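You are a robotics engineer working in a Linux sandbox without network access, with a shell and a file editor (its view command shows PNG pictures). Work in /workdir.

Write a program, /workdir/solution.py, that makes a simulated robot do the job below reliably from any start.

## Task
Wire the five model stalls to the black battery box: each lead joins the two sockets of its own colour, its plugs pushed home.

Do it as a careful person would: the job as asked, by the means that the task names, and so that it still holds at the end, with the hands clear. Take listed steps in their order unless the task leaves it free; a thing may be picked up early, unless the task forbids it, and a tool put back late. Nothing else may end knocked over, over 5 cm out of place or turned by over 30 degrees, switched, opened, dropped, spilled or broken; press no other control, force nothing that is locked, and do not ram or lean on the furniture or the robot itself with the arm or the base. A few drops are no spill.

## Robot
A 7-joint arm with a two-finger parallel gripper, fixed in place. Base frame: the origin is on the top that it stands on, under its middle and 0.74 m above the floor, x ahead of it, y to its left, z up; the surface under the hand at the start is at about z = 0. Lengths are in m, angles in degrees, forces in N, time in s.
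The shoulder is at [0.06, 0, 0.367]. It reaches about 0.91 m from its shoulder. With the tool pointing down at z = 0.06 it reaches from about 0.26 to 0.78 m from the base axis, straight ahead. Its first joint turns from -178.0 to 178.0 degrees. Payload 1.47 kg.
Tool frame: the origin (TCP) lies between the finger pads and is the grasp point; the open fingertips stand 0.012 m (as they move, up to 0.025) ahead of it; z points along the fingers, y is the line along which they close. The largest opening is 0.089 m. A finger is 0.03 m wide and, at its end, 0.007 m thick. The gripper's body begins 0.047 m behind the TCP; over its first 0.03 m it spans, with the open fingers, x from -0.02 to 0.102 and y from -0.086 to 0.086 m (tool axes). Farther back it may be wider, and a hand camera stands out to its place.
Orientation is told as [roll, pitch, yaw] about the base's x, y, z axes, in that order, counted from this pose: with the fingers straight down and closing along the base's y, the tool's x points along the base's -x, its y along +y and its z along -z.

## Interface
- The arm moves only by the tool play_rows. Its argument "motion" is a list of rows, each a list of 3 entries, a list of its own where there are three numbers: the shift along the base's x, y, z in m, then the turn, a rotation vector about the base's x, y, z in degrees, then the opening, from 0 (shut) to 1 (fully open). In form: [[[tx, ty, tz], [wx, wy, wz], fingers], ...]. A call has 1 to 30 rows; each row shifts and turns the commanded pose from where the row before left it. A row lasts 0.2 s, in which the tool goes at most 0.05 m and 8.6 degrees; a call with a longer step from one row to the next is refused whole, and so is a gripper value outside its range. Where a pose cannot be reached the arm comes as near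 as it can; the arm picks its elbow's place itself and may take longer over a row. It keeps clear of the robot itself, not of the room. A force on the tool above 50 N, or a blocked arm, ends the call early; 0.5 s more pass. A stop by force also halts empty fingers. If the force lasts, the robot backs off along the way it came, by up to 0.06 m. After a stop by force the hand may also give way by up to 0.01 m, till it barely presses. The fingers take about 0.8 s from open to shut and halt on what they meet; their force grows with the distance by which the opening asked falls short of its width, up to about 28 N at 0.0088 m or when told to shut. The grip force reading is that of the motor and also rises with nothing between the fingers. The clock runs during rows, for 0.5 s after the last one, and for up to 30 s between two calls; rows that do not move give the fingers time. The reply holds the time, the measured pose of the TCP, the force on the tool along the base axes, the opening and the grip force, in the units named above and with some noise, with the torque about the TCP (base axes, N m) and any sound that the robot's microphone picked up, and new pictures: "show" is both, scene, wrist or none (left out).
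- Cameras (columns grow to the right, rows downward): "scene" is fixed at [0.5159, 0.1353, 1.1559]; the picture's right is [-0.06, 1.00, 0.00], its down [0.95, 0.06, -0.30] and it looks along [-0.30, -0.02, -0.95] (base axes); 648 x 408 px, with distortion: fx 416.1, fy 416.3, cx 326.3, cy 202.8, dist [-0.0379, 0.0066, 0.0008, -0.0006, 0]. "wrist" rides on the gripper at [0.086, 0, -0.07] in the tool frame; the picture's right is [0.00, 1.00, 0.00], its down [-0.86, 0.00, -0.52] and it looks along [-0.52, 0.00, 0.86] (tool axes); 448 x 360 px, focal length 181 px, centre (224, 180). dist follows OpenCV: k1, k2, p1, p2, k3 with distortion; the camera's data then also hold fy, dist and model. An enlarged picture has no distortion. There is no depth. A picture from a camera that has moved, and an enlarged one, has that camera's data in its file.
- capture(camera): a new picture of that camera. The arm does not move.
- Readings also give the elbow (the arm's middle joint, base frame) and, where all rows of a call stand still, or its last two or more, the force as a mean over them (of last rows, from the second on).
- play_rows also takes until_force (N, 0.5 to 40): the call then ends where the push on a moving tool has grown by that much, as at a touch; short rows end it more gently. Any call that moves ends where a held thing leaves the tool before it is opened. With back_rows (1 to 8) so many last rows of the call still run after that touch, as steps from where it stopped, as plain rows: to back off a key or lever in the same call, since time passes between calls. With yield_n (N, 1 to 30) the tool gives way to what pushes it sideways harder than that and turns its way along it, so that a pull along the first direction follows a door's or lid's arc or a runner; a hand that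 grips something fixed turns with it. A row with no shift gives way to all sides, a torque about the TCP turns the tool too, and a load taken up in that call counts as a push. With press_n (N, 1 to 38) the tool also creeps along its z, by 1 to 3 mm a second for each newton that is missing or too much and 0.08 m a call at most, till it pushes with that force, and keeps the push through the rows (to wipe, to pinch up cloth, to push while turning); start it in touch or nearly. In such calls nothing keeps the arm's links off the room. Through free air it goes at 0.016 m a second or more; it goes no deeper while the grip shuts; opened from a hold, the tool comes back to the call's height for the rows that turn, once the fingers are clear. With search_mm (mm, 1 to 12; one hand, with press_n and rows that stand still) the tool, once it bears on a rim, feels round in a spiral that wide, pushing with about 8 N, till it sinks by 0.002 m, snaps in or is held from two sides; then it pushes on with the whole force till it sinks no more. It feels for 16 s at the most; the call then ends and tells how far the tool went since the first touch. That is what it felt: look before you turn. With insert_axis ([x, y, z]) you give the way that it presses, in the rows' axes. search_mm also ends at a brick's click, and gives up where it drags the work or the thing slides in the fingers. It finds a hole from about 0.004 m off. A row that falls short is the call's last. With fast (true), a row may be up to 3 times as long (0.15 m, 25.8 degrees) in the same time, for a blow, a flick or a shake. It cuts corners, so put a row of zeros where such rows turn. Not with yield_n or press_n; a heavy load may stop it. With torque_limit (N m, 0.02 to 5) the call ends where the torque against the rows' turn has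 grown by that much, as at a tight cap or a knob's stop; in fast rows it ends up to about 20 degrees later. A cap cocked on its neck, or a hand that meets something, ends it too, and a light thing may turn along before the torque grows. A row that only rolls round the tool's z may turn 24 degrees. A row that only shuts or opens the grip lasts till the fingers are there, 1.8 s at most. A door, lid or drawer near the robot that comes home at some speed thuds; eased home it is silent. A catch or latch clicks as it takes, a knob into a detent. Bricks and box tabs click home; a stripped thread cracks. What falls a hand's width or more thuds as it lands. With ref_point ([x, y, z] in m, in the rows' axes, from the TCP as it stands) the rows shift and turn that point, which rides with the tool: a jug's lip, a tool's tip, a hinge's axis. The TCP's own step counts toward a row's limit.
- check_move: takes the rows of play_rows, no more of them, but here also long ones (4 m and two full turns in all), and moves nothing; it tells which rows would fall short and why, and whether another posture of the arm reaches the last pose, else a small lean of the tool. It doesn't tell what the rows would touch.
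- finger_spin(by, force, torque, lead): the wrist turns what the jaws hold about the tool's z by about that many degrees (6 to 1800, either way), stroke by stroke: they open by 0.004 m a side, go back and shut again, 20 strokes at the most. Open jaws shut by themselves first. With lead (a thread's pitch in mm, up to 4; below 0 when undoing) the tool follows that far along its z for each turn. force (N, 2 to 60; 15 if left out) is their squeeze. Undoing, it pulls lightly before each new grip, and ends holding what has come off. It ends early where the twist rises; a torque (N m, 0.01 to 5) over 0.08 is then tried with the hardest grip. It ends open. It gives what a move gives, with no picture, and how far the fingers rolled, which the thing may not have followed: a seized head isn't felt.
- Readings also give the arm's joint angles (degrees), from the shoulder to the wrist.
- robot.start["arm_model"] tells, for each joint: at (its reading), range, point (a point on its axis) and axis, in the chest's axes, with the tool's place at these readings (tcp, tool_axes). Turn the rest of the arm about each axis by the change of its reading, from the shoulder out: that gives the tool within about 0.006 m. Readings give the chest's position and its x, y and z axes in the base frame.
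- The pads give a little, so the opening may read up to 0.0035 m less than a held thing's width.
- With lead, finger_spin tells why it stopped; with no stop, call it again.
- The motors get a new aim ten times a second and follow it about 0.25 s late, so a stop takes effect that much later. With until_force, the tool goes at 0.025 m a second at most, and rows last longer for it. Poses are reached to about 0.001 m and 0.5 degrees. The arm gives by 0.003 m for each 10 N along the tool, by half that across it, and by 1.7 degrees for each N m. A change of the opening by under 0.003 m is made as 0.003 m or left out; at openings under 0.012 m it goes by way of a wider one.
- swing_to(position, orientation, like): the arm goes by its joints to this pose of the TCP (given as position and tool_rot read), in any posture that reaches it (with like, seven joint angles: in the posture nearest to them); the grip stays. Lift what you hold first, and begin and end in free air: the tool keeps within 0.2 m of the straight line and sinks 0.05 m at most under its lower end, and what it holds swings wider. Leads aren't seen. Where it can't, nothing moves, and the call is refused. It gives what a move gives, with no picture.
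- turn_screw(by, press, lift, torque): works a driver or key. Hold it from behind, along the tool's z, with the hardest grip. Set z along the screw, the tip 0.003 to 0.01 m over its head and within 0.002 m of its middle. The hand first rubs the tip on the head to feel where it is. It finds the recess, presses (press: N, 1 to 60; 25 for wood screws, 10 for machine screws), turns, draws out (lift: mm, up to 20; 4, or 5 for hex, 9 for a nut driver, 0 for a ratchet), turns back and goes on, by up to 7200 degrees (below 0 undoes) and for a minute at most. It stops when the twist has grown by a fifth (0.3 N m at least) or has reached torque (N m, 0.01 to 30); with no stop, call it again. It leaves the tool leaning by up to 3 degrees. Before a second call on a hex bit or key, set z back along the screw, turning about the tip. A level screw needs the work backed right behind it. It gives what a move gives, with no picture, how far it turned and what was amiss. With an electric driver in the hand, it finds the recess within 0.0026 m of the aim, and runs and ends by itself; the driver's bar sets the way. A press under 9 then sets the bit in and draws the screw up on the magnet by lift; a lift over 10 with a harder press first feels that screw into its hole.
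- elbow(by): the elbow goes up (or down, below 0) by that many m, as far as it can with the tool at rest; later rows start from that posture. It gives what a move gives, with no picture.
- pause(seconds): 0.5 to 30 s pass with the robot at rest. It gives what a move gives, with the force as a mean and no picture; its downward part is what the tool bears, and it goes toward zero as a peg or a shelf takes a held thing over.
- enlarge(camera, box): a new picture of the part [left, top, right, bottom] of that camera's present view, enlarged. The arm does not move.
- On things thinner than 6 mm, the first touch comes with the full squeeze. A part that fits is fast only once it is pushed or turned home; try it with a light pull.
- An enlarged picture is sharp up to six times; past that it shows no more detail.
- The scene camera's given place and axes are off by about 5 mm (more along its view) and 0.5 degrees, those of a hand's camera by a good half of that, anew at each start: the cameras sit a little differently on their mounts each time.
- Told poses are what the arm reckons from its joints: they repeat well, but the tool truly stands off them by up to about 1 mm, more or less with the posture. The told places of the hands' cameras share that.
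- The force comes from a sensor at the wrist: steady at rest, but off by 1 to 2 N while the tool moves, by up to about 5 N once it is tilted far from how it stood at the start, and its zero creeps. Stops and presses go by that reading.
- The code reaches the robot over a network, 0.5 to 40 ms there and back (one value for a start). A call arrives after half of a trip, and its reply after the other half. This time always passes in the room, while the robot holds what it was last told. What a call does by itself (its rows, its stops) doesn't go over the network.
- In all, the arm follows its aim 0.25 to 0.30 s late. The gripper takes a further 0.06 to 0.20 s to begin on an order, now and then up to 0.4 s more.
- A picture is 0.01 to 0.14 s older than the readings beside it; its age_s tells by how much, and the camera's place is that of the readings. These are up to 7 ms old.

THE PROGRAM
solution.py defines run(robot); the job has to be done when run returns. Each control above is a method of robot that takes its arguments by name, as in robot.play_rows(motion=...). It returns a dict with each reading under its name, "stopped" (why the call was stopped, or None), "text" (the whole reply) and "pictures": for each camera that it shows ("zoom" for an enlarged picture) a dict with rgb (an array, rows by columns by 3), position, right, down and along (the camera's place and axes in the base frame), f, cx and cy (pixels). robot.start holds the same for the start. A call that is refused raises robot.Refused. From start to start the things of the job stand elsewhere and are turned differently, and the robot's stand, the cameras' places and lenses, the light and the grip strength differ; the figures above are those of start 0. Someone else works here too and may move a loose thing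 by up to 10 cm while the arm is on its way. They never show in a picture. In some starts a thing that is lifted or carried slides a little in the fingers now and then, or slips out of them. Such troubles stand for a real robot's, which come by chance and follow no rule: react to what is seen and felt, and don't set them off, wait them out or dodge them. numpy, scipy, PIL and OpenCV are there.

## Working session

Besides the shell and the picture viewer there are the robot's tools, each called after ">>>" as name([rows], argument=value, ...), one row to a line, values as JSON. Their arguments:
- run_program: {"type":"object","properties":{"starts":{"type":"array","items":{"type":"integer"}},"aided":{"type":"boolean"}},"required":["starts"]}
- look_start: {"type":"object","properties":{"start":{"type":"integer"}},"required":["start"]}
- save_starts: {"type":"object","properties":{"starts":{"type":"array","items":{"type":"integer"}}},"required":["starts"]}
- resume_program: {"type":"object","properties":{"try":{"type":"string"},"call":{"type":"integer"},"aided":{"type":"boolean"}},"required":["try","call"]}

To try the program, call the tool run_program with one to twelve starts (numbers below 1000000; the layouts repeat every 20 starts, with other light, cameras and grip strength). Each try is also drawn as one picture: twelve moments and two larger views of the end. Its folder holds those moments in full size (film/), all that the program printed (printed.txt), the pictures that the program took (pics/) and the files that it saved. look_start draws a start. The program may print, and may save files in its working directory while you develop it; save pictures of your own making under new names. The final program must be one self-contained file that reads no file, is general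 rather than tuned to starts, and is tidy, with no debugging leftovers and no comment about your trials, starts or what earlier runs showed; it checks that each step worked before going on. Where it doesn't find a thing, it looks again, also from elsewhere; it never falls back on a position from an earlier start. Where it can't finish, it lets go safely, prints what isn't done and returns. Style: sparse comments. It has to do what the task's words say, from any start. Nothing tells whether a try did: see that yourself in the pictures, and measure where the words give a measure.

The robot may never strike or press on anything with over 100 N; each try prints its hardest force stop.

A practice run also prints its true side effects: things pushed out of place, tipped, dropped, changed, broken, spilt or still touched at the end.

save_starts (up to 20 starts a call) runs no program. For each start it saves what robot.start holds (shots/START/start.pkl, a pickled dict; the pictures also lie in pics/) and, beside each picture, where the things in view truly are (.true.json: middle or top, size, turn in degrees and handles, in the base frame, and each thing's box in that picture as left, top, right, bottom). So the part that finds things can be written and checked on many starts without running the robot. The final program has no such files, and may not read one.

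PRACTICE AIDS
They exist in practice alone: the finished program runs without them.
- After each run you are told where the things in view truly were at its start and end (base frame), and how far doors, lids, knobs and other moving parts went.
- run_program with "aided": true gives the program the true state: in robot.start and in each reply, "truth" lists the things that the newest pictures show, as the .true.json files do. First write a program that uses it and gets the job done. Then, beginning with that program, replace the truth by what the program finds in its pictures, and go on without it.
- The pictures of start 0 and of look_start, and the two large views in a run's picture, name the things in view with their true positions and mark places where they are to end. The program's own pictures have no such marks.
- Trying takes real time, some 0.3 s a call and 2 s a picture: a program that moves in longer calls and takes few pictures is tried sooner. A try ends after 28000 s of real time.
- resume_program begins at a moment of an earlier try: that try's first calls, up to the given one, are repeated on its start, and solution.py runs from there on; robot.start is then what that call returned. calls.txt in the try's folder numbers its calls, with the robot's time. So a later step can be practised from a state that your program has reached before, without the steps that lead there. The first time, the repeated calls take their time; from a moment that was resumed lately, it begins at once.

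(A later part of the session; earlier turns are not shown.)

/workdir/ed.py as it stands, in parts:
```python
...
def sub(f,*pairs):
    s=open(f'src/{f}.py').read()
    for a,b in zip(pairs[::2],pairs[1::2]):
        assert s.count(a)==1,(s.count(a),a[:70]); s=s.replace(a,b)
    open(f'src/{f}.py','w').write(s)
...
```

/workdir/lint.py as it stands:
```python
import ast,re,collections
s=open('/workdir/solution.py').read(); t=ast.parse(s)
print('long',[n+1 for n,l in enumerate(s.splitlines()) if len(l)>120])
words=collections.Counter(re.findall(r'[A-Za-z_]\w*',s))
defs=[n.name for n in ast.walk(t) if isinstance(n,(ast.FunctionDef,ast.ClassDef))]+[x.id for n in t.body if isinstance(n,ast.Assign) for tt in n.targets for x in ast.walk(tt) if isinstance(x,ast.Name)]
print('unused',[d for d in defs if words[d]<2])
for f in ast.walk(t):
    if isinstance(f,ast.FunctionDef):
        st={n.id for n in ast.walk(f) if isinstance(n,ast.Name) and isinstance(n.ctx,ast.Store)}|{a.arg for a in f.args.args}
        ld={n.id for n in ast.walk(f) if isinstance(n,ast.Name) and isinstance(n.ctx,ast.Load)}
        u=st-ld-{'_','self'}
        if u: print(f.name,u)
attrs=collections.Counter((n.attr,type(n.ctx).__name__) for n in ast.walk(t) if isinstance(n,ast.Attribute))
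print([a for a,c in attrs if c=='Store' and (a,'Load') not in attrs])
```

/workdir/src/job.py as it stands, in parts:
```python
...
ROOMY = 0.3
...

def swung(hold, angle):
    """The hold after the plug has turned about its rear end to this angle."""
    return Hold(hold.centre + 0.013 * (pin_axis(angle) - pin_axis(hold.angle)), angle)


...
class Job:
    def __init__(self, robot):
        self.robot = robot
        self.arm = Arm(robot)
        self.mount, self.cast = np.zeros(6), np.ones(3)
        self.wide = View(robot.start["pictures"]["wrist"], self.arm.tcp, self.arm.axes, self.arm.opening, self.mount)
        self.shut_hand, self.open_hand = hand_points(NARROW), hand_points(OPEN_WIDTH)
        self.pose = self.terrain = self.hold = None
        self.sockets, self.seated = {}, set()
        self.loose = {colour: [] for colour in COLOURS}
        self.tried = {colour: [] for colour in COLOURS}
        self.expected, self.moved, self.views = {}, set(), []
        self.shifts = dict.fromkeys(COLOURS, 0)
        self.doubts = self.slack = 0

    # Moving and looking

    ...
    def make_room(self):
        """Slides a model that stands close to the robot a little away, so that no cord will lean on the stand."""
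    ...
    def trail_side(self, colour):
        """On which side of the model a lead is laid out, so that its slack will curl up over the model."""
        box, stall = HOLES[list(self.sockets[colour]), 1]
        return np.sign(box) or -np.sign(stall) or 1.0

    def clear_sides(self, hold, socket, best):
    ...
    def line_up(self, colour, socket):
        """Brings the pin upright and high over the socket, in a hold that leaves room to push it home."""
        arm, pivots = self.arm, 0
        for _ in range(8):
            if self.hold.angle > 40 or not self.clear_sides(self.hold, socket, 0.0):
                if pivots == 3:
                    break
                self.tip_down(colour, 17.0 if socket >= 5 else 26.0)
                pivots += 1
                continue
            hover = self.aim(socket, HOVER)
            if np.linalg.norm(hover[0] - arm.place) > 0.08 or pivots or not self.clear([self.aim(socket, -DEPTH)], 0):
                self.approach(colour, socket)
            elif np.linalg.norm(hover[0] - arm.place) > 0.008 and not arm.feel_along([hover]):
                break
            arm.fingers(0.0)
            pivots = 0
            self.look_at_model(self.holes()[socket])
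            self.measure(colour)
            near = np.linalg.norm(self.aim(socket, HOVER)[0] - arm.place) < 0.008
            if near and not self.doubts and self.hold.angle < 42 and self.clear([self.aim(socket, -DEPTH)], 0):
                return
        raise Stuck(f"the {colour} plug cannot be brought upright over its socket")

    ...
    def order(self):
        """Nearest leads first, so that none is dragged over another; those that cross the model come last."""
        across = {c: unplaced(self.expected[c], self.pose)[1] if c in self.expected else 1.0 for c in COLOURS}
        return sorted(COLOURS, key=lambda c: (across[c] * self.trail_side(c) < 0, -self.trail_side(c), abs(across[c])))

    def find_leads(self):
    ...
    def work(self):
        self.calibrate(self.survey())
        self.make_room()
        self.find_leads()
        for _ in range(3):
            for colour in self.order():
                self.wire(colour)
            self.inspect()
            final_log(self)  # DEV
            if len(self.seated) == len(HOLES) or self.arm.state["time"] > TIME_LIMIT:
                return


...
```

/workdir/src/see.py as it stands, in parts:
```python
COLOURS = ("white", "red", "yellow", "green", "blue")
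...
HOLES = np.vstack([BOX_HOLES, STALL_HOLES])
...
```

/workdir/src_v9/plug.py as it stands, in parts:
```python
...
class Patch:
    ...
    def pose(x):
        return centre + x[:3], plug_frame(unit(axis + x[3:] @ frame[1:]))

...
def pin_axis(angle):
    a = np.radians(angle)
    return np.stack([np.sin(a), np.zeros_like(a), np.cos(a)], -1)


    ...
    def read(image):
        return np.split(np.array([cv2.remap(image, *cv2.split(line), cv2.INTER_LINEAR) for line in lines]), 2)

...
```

```bash
cd /workdir && python3 - <<'E'
exec(open('ed.py').read())
sub('job',
'''        """On which side of the model a lead is laid out, so that its slack will curl up over the model."""
        box, stall = HOLES[list(self.sockets[colour]), 1]
        return np.sign(box) or -np.sign(stall) or 1.0
''',
'''        """On which side of the model a lead is laid out, so that its slack will curl up clear of the stand."""
        box, stall = np.sign(HOLES[list(self.sockets[colour]), 1])
        return box or (-stall if self.cramped else stall) or 1.0
''',
'''        self.doubts = self.slack = 0
''',
'''        self.doubts = self.slack = 0
        self.cramped = False
''',
'''        self.make_room()
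        self.find_leads()
''',
'''        self.make_room()
        self.cramped = self.pose[0] < ROOMY - 0.02
        self.find_leads()
''',
'''        return sorted(COLOURS, key=lambda c: (across[c] * self.trail_side(c) < 0, -self.trail_side(c), abs(across[c])))
''',
'''        crosses = {c: across[c] * self.trail_side(c) < 0 for c in COLOURS}
        return sorted(COLOURS, key=lambda c: (crosses[c], crosses[c] and across[c] > 0, abs(across[c])))
''',
'''                if pivots == 3:
                    break
''',
'''                if pivots == 3 or not can_swing(self.hold):
                    break
''',
'''def swung(hold, angle):''',
'''def can_swing(hold):
    return (hold.centre - 0.013 * pin_axis(hold.angle))[0] > 0


def swung(hold, angle):''')
E
python3 build.py final && python3 lint.py; cat src/kin.py src/arm.py src/push.py
```

```text
1756 lines
long []
unused ['run']
find_model {'score'}
[]
from collections import namedtuple
from itertools import product

import numpy as np
import cv2
from scipy.optimize import least_squares, linear_sum_assignment
from scipy.spatial.transform import Rotation

UP = np.array([0.0, 0.0, 1.0])
FLAT = np.array([1.0, 1.0, 0.0])
SHOULDER = np.array([0.06, 0.0, 0.367])
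TOOL_DOWN = np.diag([-1.0, 1.0, -1.0])
POLE = np.array([-0.10, 0.168])


def unit(v):
    return v / np.linalg.norm(v, axis=-1, keepdims=True)


def heading(deg):
    a = np.radians(deg)
    return np.stack([np.cos(a), np.sin(a), np.zeros_like(a)], -1)


def bearing(v):
    return np.degrees(np.arctan2(v[..., 1], v[..., 0]))


def wrap(deg):
    return (deg + 180.0) % 360.0 - 180.0


def lifted(place, z):
    place = np.array(place)
    place[..., 2] = np.maximum(place[..., 2], z)
    return place


def tool_axes(side, lean):
    """Hand with its camera toward the bearing `side`, the fingers swung that way by `lean`."""
    angles = np.stack(np.broadcast_arrays(lean, side - 180.0), -1)
    turns = Rotation.from_euler("yz", angles.reshape(-1, 2), degrees=True).as_matrix() @ TOOL_DOWN
    return turns.reshape(angles.shape[:-1] + (3, 3))


def side_and_lean(turn):
    side = bearing(np.cross(UP, turn[:, 1]))
    return side, np.degrees(np.arctan2(turn[:, 2] @ heading(side), -turn[2, 2]))


class Kinematics:
    def __init__(self, start):
        model = start["arm_model"]
        chest = np.array(start["chest position"])
        self.zero = np.radians(model["at"])
        self.low, self.high = np.radians(model["range"]).T
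        self.points = np.array(model["point"]) + chest
        self.axes = unit(np.array(model["axis"]))
        self.tcp = np.array(model["tcp"]) + chest
        self.tool = np.array(model["tool_axes"]).T
        self.skew = np.array([np.cross(np.eye(3), a) for a in self.axes])

    def forward(self, q):
        n = len(q)
        rot, shift = np.tile(np.eye(3), (n, 1, 1)), np.zeros((n, 3))
        points, axes = np.empty((n, 7, 3)), np.empty((n, 7, 3))
        for j in range(7):
            points[:, j] = rot @ self.points[j] + shift
            axes[:, j] = rot @ self.axes[j]
            a = (q[:, j] - self.zero[j])[:, None, None]
            k = self.skew[j]
            rot = rot @ (np.eye(3) + np.sin(a) * k + (1 - np.cos(a)) * (k @ k))
            shift = points[:, j] - rot @ self.points[j]
        return rot @ self.tcp + shift, rot @ self.tool, points, axes

    def follow(self, q, places, turns, rounds, settle=0.0):
        """Joints near q that reach the poses, and by how much they miss."""
        for k in range(rounds + 1):
            tcp, rot, points, axes = self.forward(q)
            twist = Rotation.from_matrix(turns @ rot.transpose(0, 2, 1)).as_rotvec()
            error = np.hstack([places - tcp, 0.2 * twist])
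            if k == rounds:
                return q, np.linalg.norm(error, axis=1)
            jac = np.concatenate([np.cross(axes, tcp[:, None] - points), 0.2 * axes], 2)
            room = np.minimum(q - self.low, self.high - q)
            drift = 0.5 * np.sign(self.low + self.high - 2 * q) * np.clip(0.15 - room, 0, None)
            drift[:, 2] -= settle * q[:, 2] * (k < rounds - 3)
            weighted = np.clip(room / 0.1, 0.05, 1.0)[:, :, None] * jac
            gram = jac.transpose(0, 2, 1) @ weighted + 2e-5 * np.eye(6)
            rest = error - np.einsum("nji,nj->ni", jac, drift)
            step = (weighted @ np.linalg.solve(gram, rest[:, :, None]))[:, :, 0] + drift
            step /= np.maximum(1.0, np.abs(step).max(1, keepdims=True) / 0.3)
            q = np.clip(q + step, self.low + 0.01, self.high - 0.01)

    def postures(self, places, turns):
        """Elbow-up postures for each pose, with the last joint wound three ways, and their costs."""
        wrist = places - 0.25 * turns[:, :, 2]
        out = bearing(wrist - self.points[0])
        last = wrap(out - bearing(np.cross(UP, turns[:, :, 1])))
        seeds = np.tile([0.0, 20.0, 0.0, 130.0, 0.0, 60.0, 0.0], (3, len(places), 1))
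        seeds[:, :, 0] = out
        seeds[:, :, 6] = np.clip([last, last - 360.0, last + 360.0], -160, 160)
        q, miss = self.follow(np.radians(seeds.reshape(-1, 7)), np.tile(places, (3, 1)),
                              np.tile(turns, (3, 1, 1)), 30, settle=0.15)
        return q.reshape(3, -1, 7), np.where(miss < 0.001, self.strain(q), np.inf).reshape(3, -1)

    def track(self, q, places, turns):
        """Follows several ways at once (steps by ways); gives the last joints and the worst cost of each."""
        q, cost = np.tile(q, (places.shape[1], 1)), 0.0
        for place, turn in zip(places, turns):
            q, miss = self.follow(q, place, turn, 6, settle=0.1)
            cost = np.maximum(cost, np.where(miss < 0.002, self.strain(q), np.inf))
        return q, cost

    def strain(self, q):
        """How awkward a posture is: elbow out or near the pole, joints folded, stretched or near their ends."""
        deg, joints = np.degrees(q), self.forward(q)[2]
        across = unit(np.cross(joints[:, 4] - joints[:, 0], UP))
        elbow_out = np.einsum("ni,ni->n", joints[:, 3] - joints[:, 0], across)
        to_pole = np.linalg.norm(joints[:, 2:, :2] - POLE, axis=2).min(1)
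        excess = [np.abs(elbow_out) / 0.18, np.abs(deg[:, 4]) / 120, (deg[:, 3] - 150) / 12, (42 - deg[:, 3]) / 7,
                  (22 - deg[:, 5]) / 15, (np.abs(deg[:, 6]) - 160) / 15, (0.15 - to_pole) / 0.02]
        self.parts = np.clip(excess, 0, None) ** 2  # DEV
        return np.sum(np.clip(excess, 0, None) ** 2, 0)


class Stuck(Exception):
    """A step did not go as it should."""


class Arm:
    """Keeps the commanded pose and turns poses into rows."""

    def __init__(self, robot):
        self.robot = robot
        self.kin = Kinematics(robot.start)
        self.grip, self.heard = 1.0, ""
        self.note(robot.start)
        self.rebase()

    def note(self, reply):
        self.state = reply
        self.q = np.radians(reply["joint angles"])
        self.tcp = np.array(reply["position"])
        self.axes = Rotation.from_euler("xyz", reply["tool_rot"], degrees=True).as_matrix() @ TOOL_DOWN
        self.opening = reply["opening"]
        self.heard += str(reply.get("heard") or "")
        return reply

    def rebase(self):
        self.place, self.turn = self.tcp.copy(), self.axes.copy()

    def rows(self, poses, step, swing):
        rows = []
        place, turn = self.place, self.turn
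        for next_place, next_turn in poses:
            shift = next_place - place
            twist = Rotation.from_matrix(next_turn @ turn.T).as_rotvec(degrees=True)
            n = int(max(1, np.ceil(np.linalg.norm(shift) / step), np.ceil(np.linalg.norm(twist) / swing)))
            rows += [[(shift / n).tolist(), (twist / n).tolist(), self.grip]] * n
            place, turn = next_place, next_turn
        return rows

    def in_reach(self, poses):
        try:
            return not self.robot.check_move(motion=self.rows(poses, 1.0, 90.0)).get("would fall short")
        except self.robot.Refused:
            return False

    def play(self, poses, step=0.035, **options):
        """Runs through the poses; true if the last one was reached without a stop."""
        rows = self.rows(poses, step, 7.0)
        for k in range(0, len(rows), 30):
            if self.note(self.robot.play_rows(motion=rows[k:k + 30], **options))["stopped"]:
                self.rebase()
                return False
        self.place, self.turn = np.array(poses[-1][0]), poses[-1][1]
        off = Rotation.from_matrix(self.turn @ self.axes.T).magnitude()
        if np.linalg.norm(self.place - self.tcp) > 0.008 or off > 0.05:
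            self.rebase()
            return False
        return True

    def feel_along(self, poses, force=3.5):
        """Goes slowly through the poses; false where something keeps holding the hand back."""
        for pose in poses:
            stops = []
            while not self.play([pose], until_force=force):
                if len(stops) > 2 or any(np.linalg.norm(self.tcp - stop) < 0.012 for stop in stops):
                    return False
                stops.append(self.tcp)
        return True

    def line(self, place, turn=None, **options):
        return self.play([(np.asarray(place, float), self.turn if turn is None else turn)], **options)

    def nudge(self, shift):
        """One short row, however far a load bends the arm aside."""
        self.place = self.place + shift
        if self.note(self.robot.play_rows(motion=[[shift.tolist(), [0, 0, 0], self.grip]]))["stopped"]:
            self.rebase()

    def still(self, rows=1):
        return self.note(self.robot.play_rows(motion=[[[0, 0, 0], [0, 0, 0], self.grip]] * rows))

    def set_width(self, width):
        """The opening for the rows to come."""
        self.grip = float(np.clip(width / 0.0887, 0.0, 1.0))

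    def fingers(self, width):
        self.set_width(width)
        return self.still()["opening"]

    def swing(self, place, turn, q):
        angles = Rotation.from_matrix(turn @ TOOL_DOWN).as_euler("xyz", degrees=True)
        try:
            self.note(self.robot.swing_to(position=place.tolist(), orientation=angles.tolist(),
                                          like=np.degrees(q).tolist()))
        except self.robot.Refused:
            return False
        self.rebase()
        if self.state["stopped"] or np.linalg.norm(self.tcp - place) > 0.004:
            return False
        self.place, self.turn = place.copy(), turn
        return True


class Push:
    """Feels for a socket with the pin of a held plug and pushes the plug home.

    With the hand at `touch`, the pin's tip should be in the socket's mouth. The push ends at `least` newtons or more.
    """

    def __init__(self, arm, touch, least):
        self.arm, self.touch, self.spot = arm, touch, touch
        self.unloaded = np.array(arm.still(2)["ft_force"])
        self.least, self.peak = least, least + 1
        arm.heard = ""

    def force(self):
        return np.array(self.arm.state["ft_force"]) - self.unloaded

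    def snapped(self):
        return "snap" in self.arm.heard

    def press(self, most, feeling=False):
        """Steps down till the push is `most` or the plug is home; when `feeling`, false if the pin met a face."""
        arm, loads = self.arm, []
        outward, floor = unit((self.spot - SHOULDER) * FLAT), min(self.touch[2], arm.tcp[2]) - 0.0135
        for _ in range(24):
            force, z = self.force(), arm.tcp[2]
            push, snapped = force[2], self.snapped()
            solid = any(push - less > 4 and higher - z < 0.0001 * (push - less) for less, higher in loads)
            enough = (self.least if solid else self.peak) if snapped else most
            if z < floor or push > enough or (solid and feeling and not snapped):
                break
            self.peak = self.peak if snapped else max(self.peak, push)
            shift = -0.0015 * UP
            if push > 1.5:
                loads.append((push, z))
                # Under load the arm bends outward, which would tilt the plug and jam it.
                shift += FLAT * (0.5 * (self.spot - arm.tcp) + 0.0003 * (force - outward))
            arm.nudge(shift)
        log('press', ((self.spot - self.touch)[:2] * 1000).round(1), ' '.join(f'{p:.0f}@{(h - self.touch[2]) * 1000:.1f}' for p, h in loads + [(push, z)]), arm.heard)  # DEV
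        return snapped or bool(loads) and z >= floor and loads[0][1] - z > (0.003 if solid else 0.0012)

    def find(self):
        """Dabs with the pin, each time where the hole is likeliest to be, till it sinks in."""
        arm, offsets = self.arm, grid((-0.006, -0.006), (0.0061, 0.0061), 0.0002, 0.0)
        along, across = offsets @ heading(side_and_lean(arm.turn)[0]), offsets @ arm.turn[:, 1]
        untried, levels = np.ones_like(along), []
        for _ in range(10):
            # A plug's place is least sure along the camera's line of sight, and the first touch tells of that.
            level = max(levels, default=0.0)
            belief = untried * np.exp(-((along - 0.8 * level) / 0.0025) ** 2 - (across / 0.0014) ** 2)
            self.spot = self.touch + offsets.reshape(-1, 3)[ring_mean(belief, 0, 5.5).argmax()]
            over = self.spot + (level + 0.002) * UP
            arm.play([(lifted(arm.tcp, over[2]), arm.turn)] * 2 + [(over, arm.turn)], step=0.005)
            if self.press(12.0, feeling=True):
                return True
            levels.append(arm.tcp[2] - self.touch[2])
            if max(levels) < -0.007 or arm.opening < HELD:
                break
            untried *= 1 - 0.9 * ramp(np.linalg.norm(self.touch + offsets - self.spot, axis=2), 0.0015, 0.0008)
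        return False

    def regrip(self, deepest):
        """Takes a new, hard grip on the plug while it stands in its hole, with the hand no lower than `deepest`."""
        arm = self.arm
        arm.nudge(arm.tcp + 0.0005 * UP - arm.place)
        arm.fingers(0.0155)
        arm.line(np.array([*arm.place[:2], max(deepest, arm.tcp[2] - 0.004)]), step=0.004)
        arm.fingers(0.0)
        self.spot = arm.tcp
        log('NOTE regrip', arm.state['finger_force'], arm.opening)  # DEV

    def home(self, room):
        """True if the plug snapped in; `room` is how much deeper than planned the hand may go."""
        if not self.find():
            return False
        for n, most in enumerate((26.0, 29.0, 32.0)):
            if self.snapped() or self.arm.opening < HELD:
                break
            if n or self.arm.state["finger_force"] < 22:
                self.regrip(self.touch[2] - 0.004 - room)
            self.press(most)
        return self.snapped()
```

```bash
cd /workdir && cat src/see.py src/plug.py | grep -v '# DEV'
```

```text
COLOURS = ("white", "red", "yellow", "green", "blue")
LENS = np.array([0.086, 0.0, -0.07])


def ramp(x, zero, one):
    return np.clip((x - zero) / (one - zero), 0.0, 1.0)


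def corners(x, y, z):
    return np.array([[a, b, c] for a in x for b in y for c in z])


def disc(radius, size=None):
    n = int(np.ceil(size or radius))
    r = np.hypot(*np.mgrid[-n:n + 1, -n:n + 1])
    return np.float32(np.clip(radius + 0.5 - r, 0, 1))


def ring_mean(image, inner, outer):
    kernel = disc(outer) - (disc(inner, outer) if inner else 0)
    return cv2.filter2D(image, -1, kernel / kernel.sum(), borderType=cv2.BORDER_CONSTANT)


def tints_of(rgb, scale):
    """How much each pixel looks like each lead colour, from 0 to 1; `scale` is in pixels per metre."""
    rgb = cv2.GaussianBlur(np.float32(rgb) / 255, (0, 0), 0.6)
    red, green, blue = cv2.split(rgb)
    hue, sat, val = cv2.split(cv2.cvtColor(rgb, cv2.COLOR_RGB2HSV))
    hue = (hue + 60) % 360 - 60
    lit = ramp(val * sat, 0.06, 0.12)
    # Overexposed wood turns yellow and then white, but unlike a plug's highlight it does so over a wide area.
    clipped = ramp(green, 0.94, 0.98)
    glare = ramp(cv2.blur(clipped, (int(0.07 * scale) + 1,) * 2), 0.18, 0.28)
    pale = ramp(red, 0.96, 0.99) * ramp(blue - 0.6 * green, 0, 0.06)
    washed = ramp(green, 0.975, 0.995) * pale * (1 - glare) * ramp(blue, 0.94, 0.9)
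    yellow = lit * ramp(hue + 30 * (sat - 0.4), 43, 49) * ramp(hue, 85, 72) * ramp(sat, 0.2, 0.3)
    tints = {
        "white": ramp(sat, 0.27, 0.15) * ramp(val, 0.45, 0.58) * (1 - glare * clipped * ramp(blue, 0.97, 0.92)),
        "red": lit * ramp(hue - 20 * (sat - 0.6), 11, 6) * ramp(hue, -30, -20)
        * ramp(sat + 0.15 * ramp(val, 0.75, 0.9), 0.33, 0.45),
        "yellow": np.maximum(yellow * (1 - pale), washed),
        "green": lit * ramp(hue, 72, 90) * ramp(hue, 152, 142) * ramp(sat, 0.15, 0.25),
        "blue": lit * ramp(hue, 195, 207) * ramp(hue, 255, 242) * ramp(sat, 0.22, 0.36),
    }
    # A face that shines is pale, but keeps a rim of its colour.
    shine, face = ramp(val, 0.7, 0.8) * ramp(sat, 0.36, 0.3), np.ones((int(0.0055 * scale) * 2 + 1,) * 2)
    for colour in COLOURS[1:]:
        enclosed = shine * cv2.morphologyEx(tints[colour], cv2.MORPH_CLOSE, face)
        tints[colour] = np.maximum(tints[colour], enclosed)
        tints["white"] *= 1 - enclosed
    return tints


def finger_boxes(opening):
    """Boxes (x, y, z ranges in the tool frame) that hold the finger on the +y side."""
    half = opening / 2
    tip = 0.025 - 0.013 * (opening / 0.089) ** 2
    return [((-0.0155, 0.0155), (half, half + 0.0075), (tip - 0.046, tip)),
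            ((-0.009, 0.009), (half, half + 0.0145), (tip - 0.046, tip - 0.008)),
            ((-0.013, 0.013), (half, half + 0.026), (tip - 0.06, tip - 0.038)),
            ((-0.012, 0.012), (half, 0.062 + 0.27 * opening), (tip - 0.09, tip - 0.06))]


class View:
    """A picture of the hand camera, with the camera's place corrected by `mount` and its colours by `cast`."""

    def __init__(self, picture, tcp, tool, opening, mount, cast=(1, 1, 1)):
        self.raw = picture["rgb"]
        self.tcp, self.tool, self.opening = tcp, tool, opening
        self.told_origin = np.array(picture["position"], float)
        self.told_axes = np.column_stack([picture[k] for k in ("right", "down", "along")])
        self.f = picture["f"]
        self.centre = np.array([picture["cx"], picture["cy"]]) - 0.5
        self.set_mount(mount)
        self.clear = self.clear_of_hand()
        self.set_cast(cast)

    def set_cast(self, cast):
        # Overexposed parts show no cast, so the correction fades out toward full brightness.
        self.rgb = np.uint8(np.dstack([np.interp(self.raw[..., k], [0, 205, 255], [0.5, min(205 / c, 245), 255.5])
                                       for k, c in enumerate(cast)]))
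        self.tints = {c: t * self.clear for c, t in tints_of(self.rgb, self.f / max(self.origin[2], 0.14)).items()}

    def set_mount(self, mount):
        self.origin = self.told_origin + self.told_axes @ mount[:3]
        self.axes = self.told_axes @ Rotation.from_rotvec(mount[3:]).as_matrix()

    def depth(self, points):
        return (points - self.origin) @ self.axes[:, 2]

    def project(self, points):
        d = (points - self.origin) @ self.axes
        return self.centre + self.f * d[..., :2] / np.maximum(d[..., 2:], 0.004)

    def sample(self, image, points):
        pixel = np.float32(self.project(points))
        shape = pixel.shape[:-1]
        pixel = pixel.reshape(1, -1, 2) if len(shape) != 2 else pixel
        return cv2.remap(image, pixel[..., 0], pixel[..., 1], cv2.INTER_LINEAR).reshape(shape + image.shape[2:])

    def clear_of_hand(self):
        clear = np.ones(self.raw.shape[:2], np.float32)
        boxes = [corners(*b) * [1, s, 1] for b in finger_boxes(self.opening) for s in (-1, 1)]
        for box in boxes + [corners((-0.03, 0.028), (-0.058, 0.058), (-0.075, -0.044))]:
            pixel = np.clip(self.project(self.tcp + box @ self.tool.T), -5000, 5000)
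            cv2.fillConvexPoly(clear, cv2.convexHull(np.int32(pixel)), 0.0)
        return clear


def grid(low, high, cell, z):
    x, y = np.meshgrid(np.arange(low[0], high[0], cell), np.arange(low[1], high[1], cell), indexing="ij")
    return np.dstack([x, y, np.full_like(x, z)])


def plan_view(views, layer, points):
    """Mean of a layer of the views at the points, over the views that show each point."""
    total = sum(v.sample((layer(v).T * v.clear.T).T, points) for v in views)
    seen = sum(v.sample(v.clear, points) for v in views)
    return (total.T / np.maximum(seen, 0.5).T).T


# The model in its own frame: x from the battery box to the stalls, y along the rows.
SLOTS = np.arange(-2, 3)
BOX_HOLES = np.array([[-0.070, 0.052 * k, 0.042] for k in SLOTS])
STALL_HOLES = np.array([[0.010, 0.064 * k, 0.028] for k in SLOTS])
HOLES = np.vstack([BOX_HOLES, STALL_HOLES])
ROOFS = np.array([[0.073, 0.064 * k, 0.075] for k in SLOTS])


def placed(points, pose):
    c, s = np.cos(pose[2]), np.sin(pose[2])
    return points @ np.array([[c, s, 0], [-s, c, 0], [0, 0, 1]]) + [pose[0], pose[1], 0.0]


def unplaced(points, pose):
    return placed(points - [pose[0], pose[1], 0.0], (0.0, 0.0, -pose[2]))


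def find_model(views, sockets=None, last=None):
    """Rough pose of the model from its coloured rings, blocks and roofs; how well it fits, and the last pose."""
    low, high, cell, border = np.array([-0.05, -0.6]), np.array([0.7, 0.7]), 0.003, 60
    yaws = np.radians(np.arange(-60, 60, 1.5))
    if last is not None:
        low, high, yaws = last[:2] - 0.3, last[:2] + 0.3, last[2] + yaws
    parts = []
    for spots, first, inner, outer, rim in ((BOX_HOLES, 0, 0.006, 0.012, 0.024), (STALL_HOLES, 5, 0, 0.014, 0.03),
                                            (ROOFS, 5, 0, 0.025, 0.05)):
        points = grid(low, high, cell, spots[0, 2])
        answers = []
        for colour in COLOURS:
            tint = plan_view(views, lambda v: v.tints[colour], points)
            answer = ring_mean(tint, inner / cell, outer / cell) - ring_mean(tint, 1.35 * outer / cell, rim / cell)
            answers.append(np.pad(np.clip(answer, 0, 0.7), border))
        if sockets:
            parts += [(spots[sockets[c][first > 0] - first], answer) for c, answer in zip(COLOURS, answers)]
        else:
            parts += zip(spots, [np.max(answers, 0)] * 5)
    rows, cols = points.shape[:2]
    scores = np.zeros((len(yaws), rows, cols), np.float32)
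    for score, yaw in zip(scores, yaws):
        for spot, answer in parts:
            i, j = np.int32(np.round(placed(spot, (0, 0, yaw))[:2] / cell)) + border
            score += answer[i:i + rows, j:j + cols] / len(parts)
    k, i, j = np.unravel_index(scores.argmax(), scores.shape)
    stays = scores[len(yaws) // 2, rows // 2 - 1:rows // 2 + 2, cols // 2 - 1:cols // 2 + 2].max()
    return np.array([*points[i, j, :2], yaws[k]]), scores.max(), stays


def cast_of(views, pose):
    """The light's colour, as red, green and blue over green, from the black top of the battery box."""
    points = placed(corners((-0.088, -0.052), np.linspace(-0.12, 0.12, 30), [0.042]), pose)
    samples = np.vstack([v.sample(np.float32(v.raw) + 1, points)[v.sample(v.clear, points) > 0.9] for v in views])
    return np.median(samples / samples[:, 1:2], 0) / [1.03, 1, 1]


def find_hole(view, place, on_box, reach):
    """The socket's centre, on the level of `place` and within `reach` of it, or None."""
    cell = 0.0004
    span = (0.017 if on_box else 0.009) / cell
    n = int(np.ceil(span)) + int(reach / cell)
    points = grid((-n, -n), (n + 1, n + 1), 1, 0) * cell + place
    rgb = view.sample(np.float32(view.rgb), points)
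    if on_box:
        feature = rgb.max(2)
        pattern = disc(0.012 / cell, span) - disc(0.0063 / cell, span)
    else:
        middle = rgb[n - 25:n + 26, n - 25:n + 26].reshape(-1, 3)
        feature = np.minimum(np.linalg.norm(rgb - np.median(middle, 0), axis=2), 70).astype(np.float32)
        pattern = disc(0.0037 / cell, span)
    match = cv2.matchTemplate(feature, pattern, cv2.TM_CCOEFF_NORMED)
    i, j = np.unravel_index(match.argmax(), match.shape)
    if match[i, j] < 0.6 or not (0 < i < len(match) - 1 and 0 < j < len(match) - 1):
        return None
    fine = [(a - c) / (2 * (a - 2 * b + c) - 1e-9) for a, b, c in (match[i - 1:i + 2, j], match[i, j - 1:j + 2])]
    found = place + cell * np.array([i + fine[0] - len(match) // 2, j + fine[1] - len(match) // 2, 0])
    around = found + span * cell * heading(np.arange(0, 360, 45))
    return found if view.sample(view.clear, around).min() > 0.5 else None


def sight_holes(views, pose, reach, skip=()):
    sights = []
    for view in views:
        for k, place in enumerate(placed(HOLES, pose)):
            found = None if k in skip else find_hole(view, place, k < 5, reach)
            if found is not None:
                sights.append((view, k, view.project(found)))
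    return sights


def misses(sights, holes):
    return np.array([(v.project(holes[k]) - pixel) * v.depth(holes[k]) / v.f for v, k, pixel in sights])


# A plug in its own frame: the origin in the middle of its body, x toward the pin.
Plug = namedtuple("Plug", "centre axis match")
TIP = 0.023
HELD = 0.0105
BODY = np.vstack([corners((-a - 0.0012, a), (-b, b), (-c, c)) for a, b, c in
                  ((0.013, 0.0046, 0.0046), (0.0116, 0.006, 0.0046), (0.0116, 0.0046, 0.006))])
PIN = corners((0.013, TIP), (-0.0025, 0.0025), (-0.0025, 0.0025))
RELIEF = np.array([[x, r * np.cos(a), r * np.sin(a)] for a in np.radians(np.arange(0, 360, 45))
                   for x, r in ((-0.014, 0.0043), (-0.0247, 0.0027), (-0.029, 0.0017))])


def plug_frame(axis):
    across = unit(np.cross(UP, axis) + [1e-9, 0, 0])
    return np.array([axis, across, np.cross(axis, across)])


def outside(pixels, shape):
    """How far each pixel lies outside the convex hull of the shape's pixels."""
    hull = cv2.convexHull(np.float32(shape), returnPoints=False)[:, 0]
    first, second = shape[hull], shape[np.roll(hull, -1)]
    normals = unit((second - first)[:, ::-1] * [1, -1])
    return (pixels @ normals.T - (normals * first).sum(1)).max(1)


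class Patch:
    """Samples of one colour in a view, round the place where a plug is sought."""

    def __init__(self, view, tint, usable, place, span=0.036, n=56):
        self.view = view
        self.scale = view.f / view.depth(place)
        steps = np.linspace(-span, span, n) * self.scale
        pixels = np.float32(np.dstack(np.meshgrid(steps, steps)) + view.project(place))
        smooth = cv2.GaussianBlur(tint, (0, 0), max(0.3, 0.35 * (steps[1] - steps[0])))
        keep = cv2.remap(usable, pixels[..., 0], pixels[..., 1], cv2.INTER_LINEAR) > 0.9
        self.tint = cv2.remap(smooth, pixels[..., 0], pixels[..., 1], cv2.INTER_LINEAR)[keep]
        self.pixels = pixels[keep].astype(float)

    def gap(self, centre, frame):
        return np.minimum(*[outside(self.pixels, self.view.project(centre + part @ frame))
                            for part in (BODY, RELIEF)]) / self.scale

    def misfit(self, centre, frame, blur):
        return ramp(self.gap(centre, frame), blur, -blur) - self.tint

    def match(self, centre, frame):
        """The colour's share inside the outline, less its share just round it."""
        gap = self.gap(centre, frame)
        inner, rim = self.tint[gap < -0.0006], self.tint[(gap > 0.0012) & (gap < 0.007)]
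        return inner.mean() - rim.mean() if len(inner) > 50 and len(rim) > 80 else 0.0


def fit_plug(patches, centre, axis, slack=(0.02, 0.02, 0.02, 1.0, 0.3), blurs=(0.003, 0.0012)):
    """The pose near the given one whose outline fits the patches: centre, axis and match."""
    slack, frame = np.array(slack), plug_frame(axis)

    def pose(x):
        return centre + x[:3], plug_frame(unit(axis + x[3:] @ frame[1:]))

    def residual(x, blur):
        return np.concatenate([p.misfit(*pose(x), blur) for p in patches] + [2 * x / slack])

    x = np.zeros(5)
    for blur in blurs:
        x = least_squares(residual, x, args=(blur,), x_scale=[1, 1, 1, 60, 60], max_nfev=14, ftol=1e-4).x
    centre, frame = pose(x)
    return Plug(centre, frame[0], float(np.mean([p.match(centre, frame) for p in patches])))


def plug_spots(views, tints, around, reach):
    """Places where all the views show a lump of the colour as thick as a plug."""
    cell, levels = 0.002, np.arange(0.006, 0.1, 0.005)
    answers = []
    for z in levels:
        points = grid(around[:2] - reach, around[:2] + reach, cell, z)
        tint = np.min([v.sample(t, points) for v, t in zip(views, tints)], 0)
        answers.append(ring_mean(tint, 0, 2.2) + 0.5 * ring_mean(tint, 2.2, 5.5)
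                       - 1.5 * ring_mean(tint, 8.5, 11.5) - z)
    best = np.max(answers, 0)
    peaks = np.argwhere((best == cv2.dilate(best, np.ones((11, 11)))) & (best > 0.7))
    peaks = sorted(peaks, key=lambda p: -best[p[0], p[1]])[:6]
    return [np.array([*points[i, j, :2], levels[np.argmax([a[i, j] for a in answers])]]) for i, j in peaks]


def find_plugs(views, colour, usable, around, reach):
    """The loose plugs of a colour; `usable` masks out what else has that colour in each view."""
    tints = [v.tints[colour] * u for v, u in zip(views, usable)]
    plugs = []
    for spot in plug_spots(views, tints, around, reach):
        patches = [Patch(v, t, u, spot) for v, t, u in zip(views, tints, usable)]
        axes = heading(np.arange(0.0, 360.0, 20.0))
        axis = min(axes, key=lambda a: sum(np.sum(p.misfit(spot, plug_frame(a), 0.003) ** 2) for p in patches))
        first = fit_plug(patches, spot, axis)
        plug = max(first, fit_plug(patches, first.centre, -first.axis), key=lambda p: p.match)
        if plug.match > 0.55:
            plugs.append(plug)
    kept = []
    for plug in sorted(plugs, key=lambda p: p.centre[2] - p.match):
        if all(np.linalg.norm(v.project(plug.centre) - v.project(p.centre)) * v.depth(p.centre) / v.f > 0.009
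               for p in kept for v in views):
            kept.append(plug)
    return kept


def trace_cord(views, colour, plug, terrain):
    """Points a centimetre apart on the cord behind a plug, as far as the views show it."""
    bends, rises = (a.ravel() for a in np.meshgrid(np.arange(-80.0, 81.0, 8), np.arange(-0.008, 0.0081, 0.002)))
    paths, scores = plug.centre - np.outer([0.016, 0.026], plug.axis)[None], np.zeros(1)
    tints = [cv2.dilate(v.tints[colour], np.ones((3, 3))) + v.tints[colour] for v in views]
    for _ in range(16):
        last = paths[:, -1, None]
        ends = last + 0.01 * heading(bearing(last - paths[:, -2, None]) + bends) + rises[:, None] * UP
        lying = terrain.at(terrain.ground, ends) + 0.0017
        along = np.linspace(last, ends, 5)[1:]
        seen = np.min([np.mean([v.sample(t, a) for a in along], 0) for v, t in zip(views, tints)], 0) / 2
        total = scores[:, None] + seen - np.abs(bends) / 200 - (rises / 0.015) ** 2 - 15 * np.abs(ends[..., 2] - lying)
        i, k = np.unravel_index(np.argsort(-total, None)[:150], total.shape)
        if seen[i, k].max() < 0.25:
            break
        paths, scores = np.concatenate([paths[i], ends[i, k, None]], 1), total[i, k]
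    return paths[0]


# How a plug sits in the hand: its middle in the tool frame, and its pin's angle from the tool's z toward x.
Hold = namedtuple("Hold", "centre angle")


def pin_axis(angle):
    a = np.radians(angle)
    return np.stack([np.sin(a), np.zeros_like(a), np.cos(a)], -1)


def held_edges(end_on, on_edge):
    """A held plug's edges as the hand camera sees them: `end_on` if its front face shows, `on_edge` if it is rolled.

    Rows: along, toward the camera, across, radius there (mm), the edge's normal in the picture (deg), weight.
    """
    far = 1 if end_on else -1
    if on_edge:
        rows = [(10.5, -far * (4.9 - y), y, 2.5, normal, 2) for y, normal in ((2, 22.5), (3.2, 22.5), (4.9, 45))]
        rows += [(s, 0, 4.9, 2.5, 90, 1) for s in (-7, -3, 1, 5, 9)] + [(-11.7, 0, 4.9, 2.5, 135, 2)]
    else:
        rows = [(10.5, -3.5 * far, y, 2.5, 0, 2) for y in (3.0, 3.6, 4.2)] + [(10.5, -3.5 * far, 3.5, 2.5, 45, 2)]
        rows += [(s, 3.5, 3.5, 2.5, 90, 1) for s in (-7, -3, 1, 5, 9)]
        rows += [(-11.7, 3.5 * far, 3.5, 2.5, normal, 1.5) for normal in (135, 180)]
    rows += [(s, 0, 0, r, 90, 1) for s, r in ((-18.9, 3.6), (-21, 3.25), (-23.1, 2.95))]
    rows += [(-24.65, 1.6 * far, 2.2, 0, 135, 2), (-24.65, 0.7 * far, 2.6, 0, 112.5, 2)]
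    if not end_on:
        rows += [(s, r * np.cos(a), r * np.sin(a), 0, normal, 0.7) for s, r in ((-14.2, 4.3), (-24.65, 2.7))
                 for a, normal in ((0.15, 0), (0.6, 22.5))]
    rows += [(18, 0, 0, 2.5, 90, 0.7), (20, 0, 0, 2.5, 90, 0.7), (21.7, 0, 0, 1.8, 67.5, 1.5),
             (22.7, -1.1 * far, 0.4, 0, 0, 2)]
    rows += [(10.5, 3.5, y, 2.5, 0, 1) for y in (0.6, 1.7) if not end_on and not on_edge]
    rows = np.array(rows) * [0.001, 0.001, 0.001, 0.001, 1, 1]
    return np.vstack([rows, rows * [1, 1, -1, 1, -1, 1]])


def edge_maps(rgb):
    """How clearly each pixel lies on an edge, for eight directions of the edge, one under another."""
    image = cv2.GaussianBlur(np.sqrt(np.float32(rgb) / 255 + 0.03), (0, 0), 0.9)
    gx, gy = cv2.Sobel(image, -1, 1, 0), cv2.Sobel(image, -1, 0, 1)
    strongest = cv2.dilate(np.sqrt((gx ** 2 + gy ** 2).sum(2)), np.ones((5, 5))) + 0.12
    slopes = [np.linalg.norm(gx * np.sin(a) - gy * np.cos(a), axis=2) for a in np.radians(np.arange(8) * 22.5)]
    return np.float32(np.vstack([(slopes[k] - 0.7 * slopes[k - 4]) / strongest for k in range(8)]))


def edge_scores(view, maps, centres, angles, skews):
    scores, height = np.zeros(len(angles)), len(view.rgb)
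    for end_on in np.unique(angles > 54):
        edges, some = held_edges(end_on, view.opening > 0.0145), (angles > 54) == end_on
        axes = pin_axis(angles[some]) + np.outer(np.radians(skews[some]), [0, 1, 0])
        frames = np.stack([axes, pin_axis(angles[some] + 90), np.broadcast_to([0, 1, 0], axes.shape)], 1)
        points = view.tcp + (centres[some, None] + edges[:, :3] @ frames) @ view.tool.T
        pixels = view.project(points)
        pixels += view.f * edges[:, 3:4] * heading(edges[:, 4] - 90)[:, :2] / view.depth(points)[..., None]
        rows = np.clip(pixels[..., 1], 0, height - 1) + height * (np.round(edges[:, 4] / 22.5) % 8)
        values = cv2.remap(maps, np.float32(pixels[..., 0]), np.float32(rows), cv2.INTER_LINEAR)
        scores[some] = values @ edges[:, 5] / edges[:, 5].sum()
    return scores


def fit_hold(view, hold, slide, swing):
    """The hold that fits the edges in a view, within that much slide and swing about the grip; and its score."""
    maps, lever = edge_maps(view.rgb), np.clip((hold.centre[0] + 0.006) / 1.3, 0, 0.013)
    grip = (hold.centre - lever * pin_axis(hold.angle)) * [1, 0, 1]
    # Along the plug, along the line of sight, across the fingers, swing and skew.
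    best, steps = np.array([0, 0, 0, hold.angle, 0]), np.array([0.0004, 0.0015, 0.00025, 1.6, 1.0])
    across, along = (0, 0, 9, 0, 5), (int(slide / 0.0004), int(slide / 0.003), 0, int(swing / 1.6), 0)
    for scale, counts, blur in ((1, across, 3), (1, along, 3), (1, across, 1), (0.33, (4, 3, 1, 4, 1), 1)):
        x = best + scale * steps * np.stack(np.meshgrid(*[np.arange(-n, n + 1) for n in counts]), -1).reshape(-1, 5)
        axes = pin_axis(x[:, 3])
        centres = grip + (x[:, :1] + lever) * axes + x[:, 1:2] * pin_axis(-40.0) + x[:, 2:3] * [0, 1, 0]
        scores = edge_scores(view, cv2.dilate(maps, np.ones((blur, blur))), centres, x[:, 3], x[:, 4])
        strays = (x - [0, 0, 0, hold.angle, 0]) / [0.6 * slide, 0.4 * slide, 0.003, swing, 5]
        k = np.argmax(scores - 0.02 * (strays ** 2).sum(1))
        best = x[k]
    return Hold(centres[k] + [0, TIP * np.radians(best[4]), 0], best[3]), scores[k]


def cord_by(view, hole, reach, hold, colours):
    """The bearing from a hole toward a cord of these colours that passes within `reach` of it, or None.

    A cord that hangs higher in the line of sight looks too wide to count.
    """
    free, frame = view.clear.copy(), np.array([pin_axis(hold.angle), [0, 1, 0], pin_axis(hold.angle + 90)])
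    for part in (BODY, PIN):
        outline = view.project(view.tcp + (hold.centre + part @ frame) @ view.tool.T)
        cv2.fillConvexPoly(free, cv2.convexHull(np.int32(outline)), 0.0)
    toward, offset, level, bend = (a.reshape(-1, 1) for a in np.meshgrid(
        np.arange(0.0, 360.0, 5.0), np.arange(0, reach, 0.0004), (0.0017, 0.005), (-20, -10, 0, 10, 20)))
    along = np.linspace(-0.014, 0.014, 21)
    points = hole + level[..., None] * UP + (offset + bend * along ** 2)[..., None] * heading(toward)
    points += along[:, None] * heading(toward + 90)
    pixels = view.project(points)
    across = view.f * heading(bearing(np.gradient(pixels, axis=1)) + 90)[..., :2] / view.depth(points)[..., None]
    lines = np.float32([pixels + d * across for d in (-0.0008, 0.0008, -0.0024, 0.0024)])

    def read(image):
        return np.split(np.array([cv2.remap(image, *cv2.split(line), cv2.INTER_LINEAR) for line in lines]), 2)

    seen, tints = np.min(read(free), (0, 1)), tints_of(view.rgb, 0)
    weights = seen * ramp(np.linalg.norm(np.subtract(*read(np.float32(view.rgb))), axis=-1).min(0), 25, 55)
    scores = np.zeros(len(toward))
    for inner, outer in (read(tints[c]) for c in colours):
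        scores = np.maximum(scores, np.sum(weights * ramp(inner.min(0) - outer.max(0), 0, 1), 1) / (seen.sum(1) + 2))
    return toward[scores.argmax(), 0] if scores.max() > 0.36 else None
```

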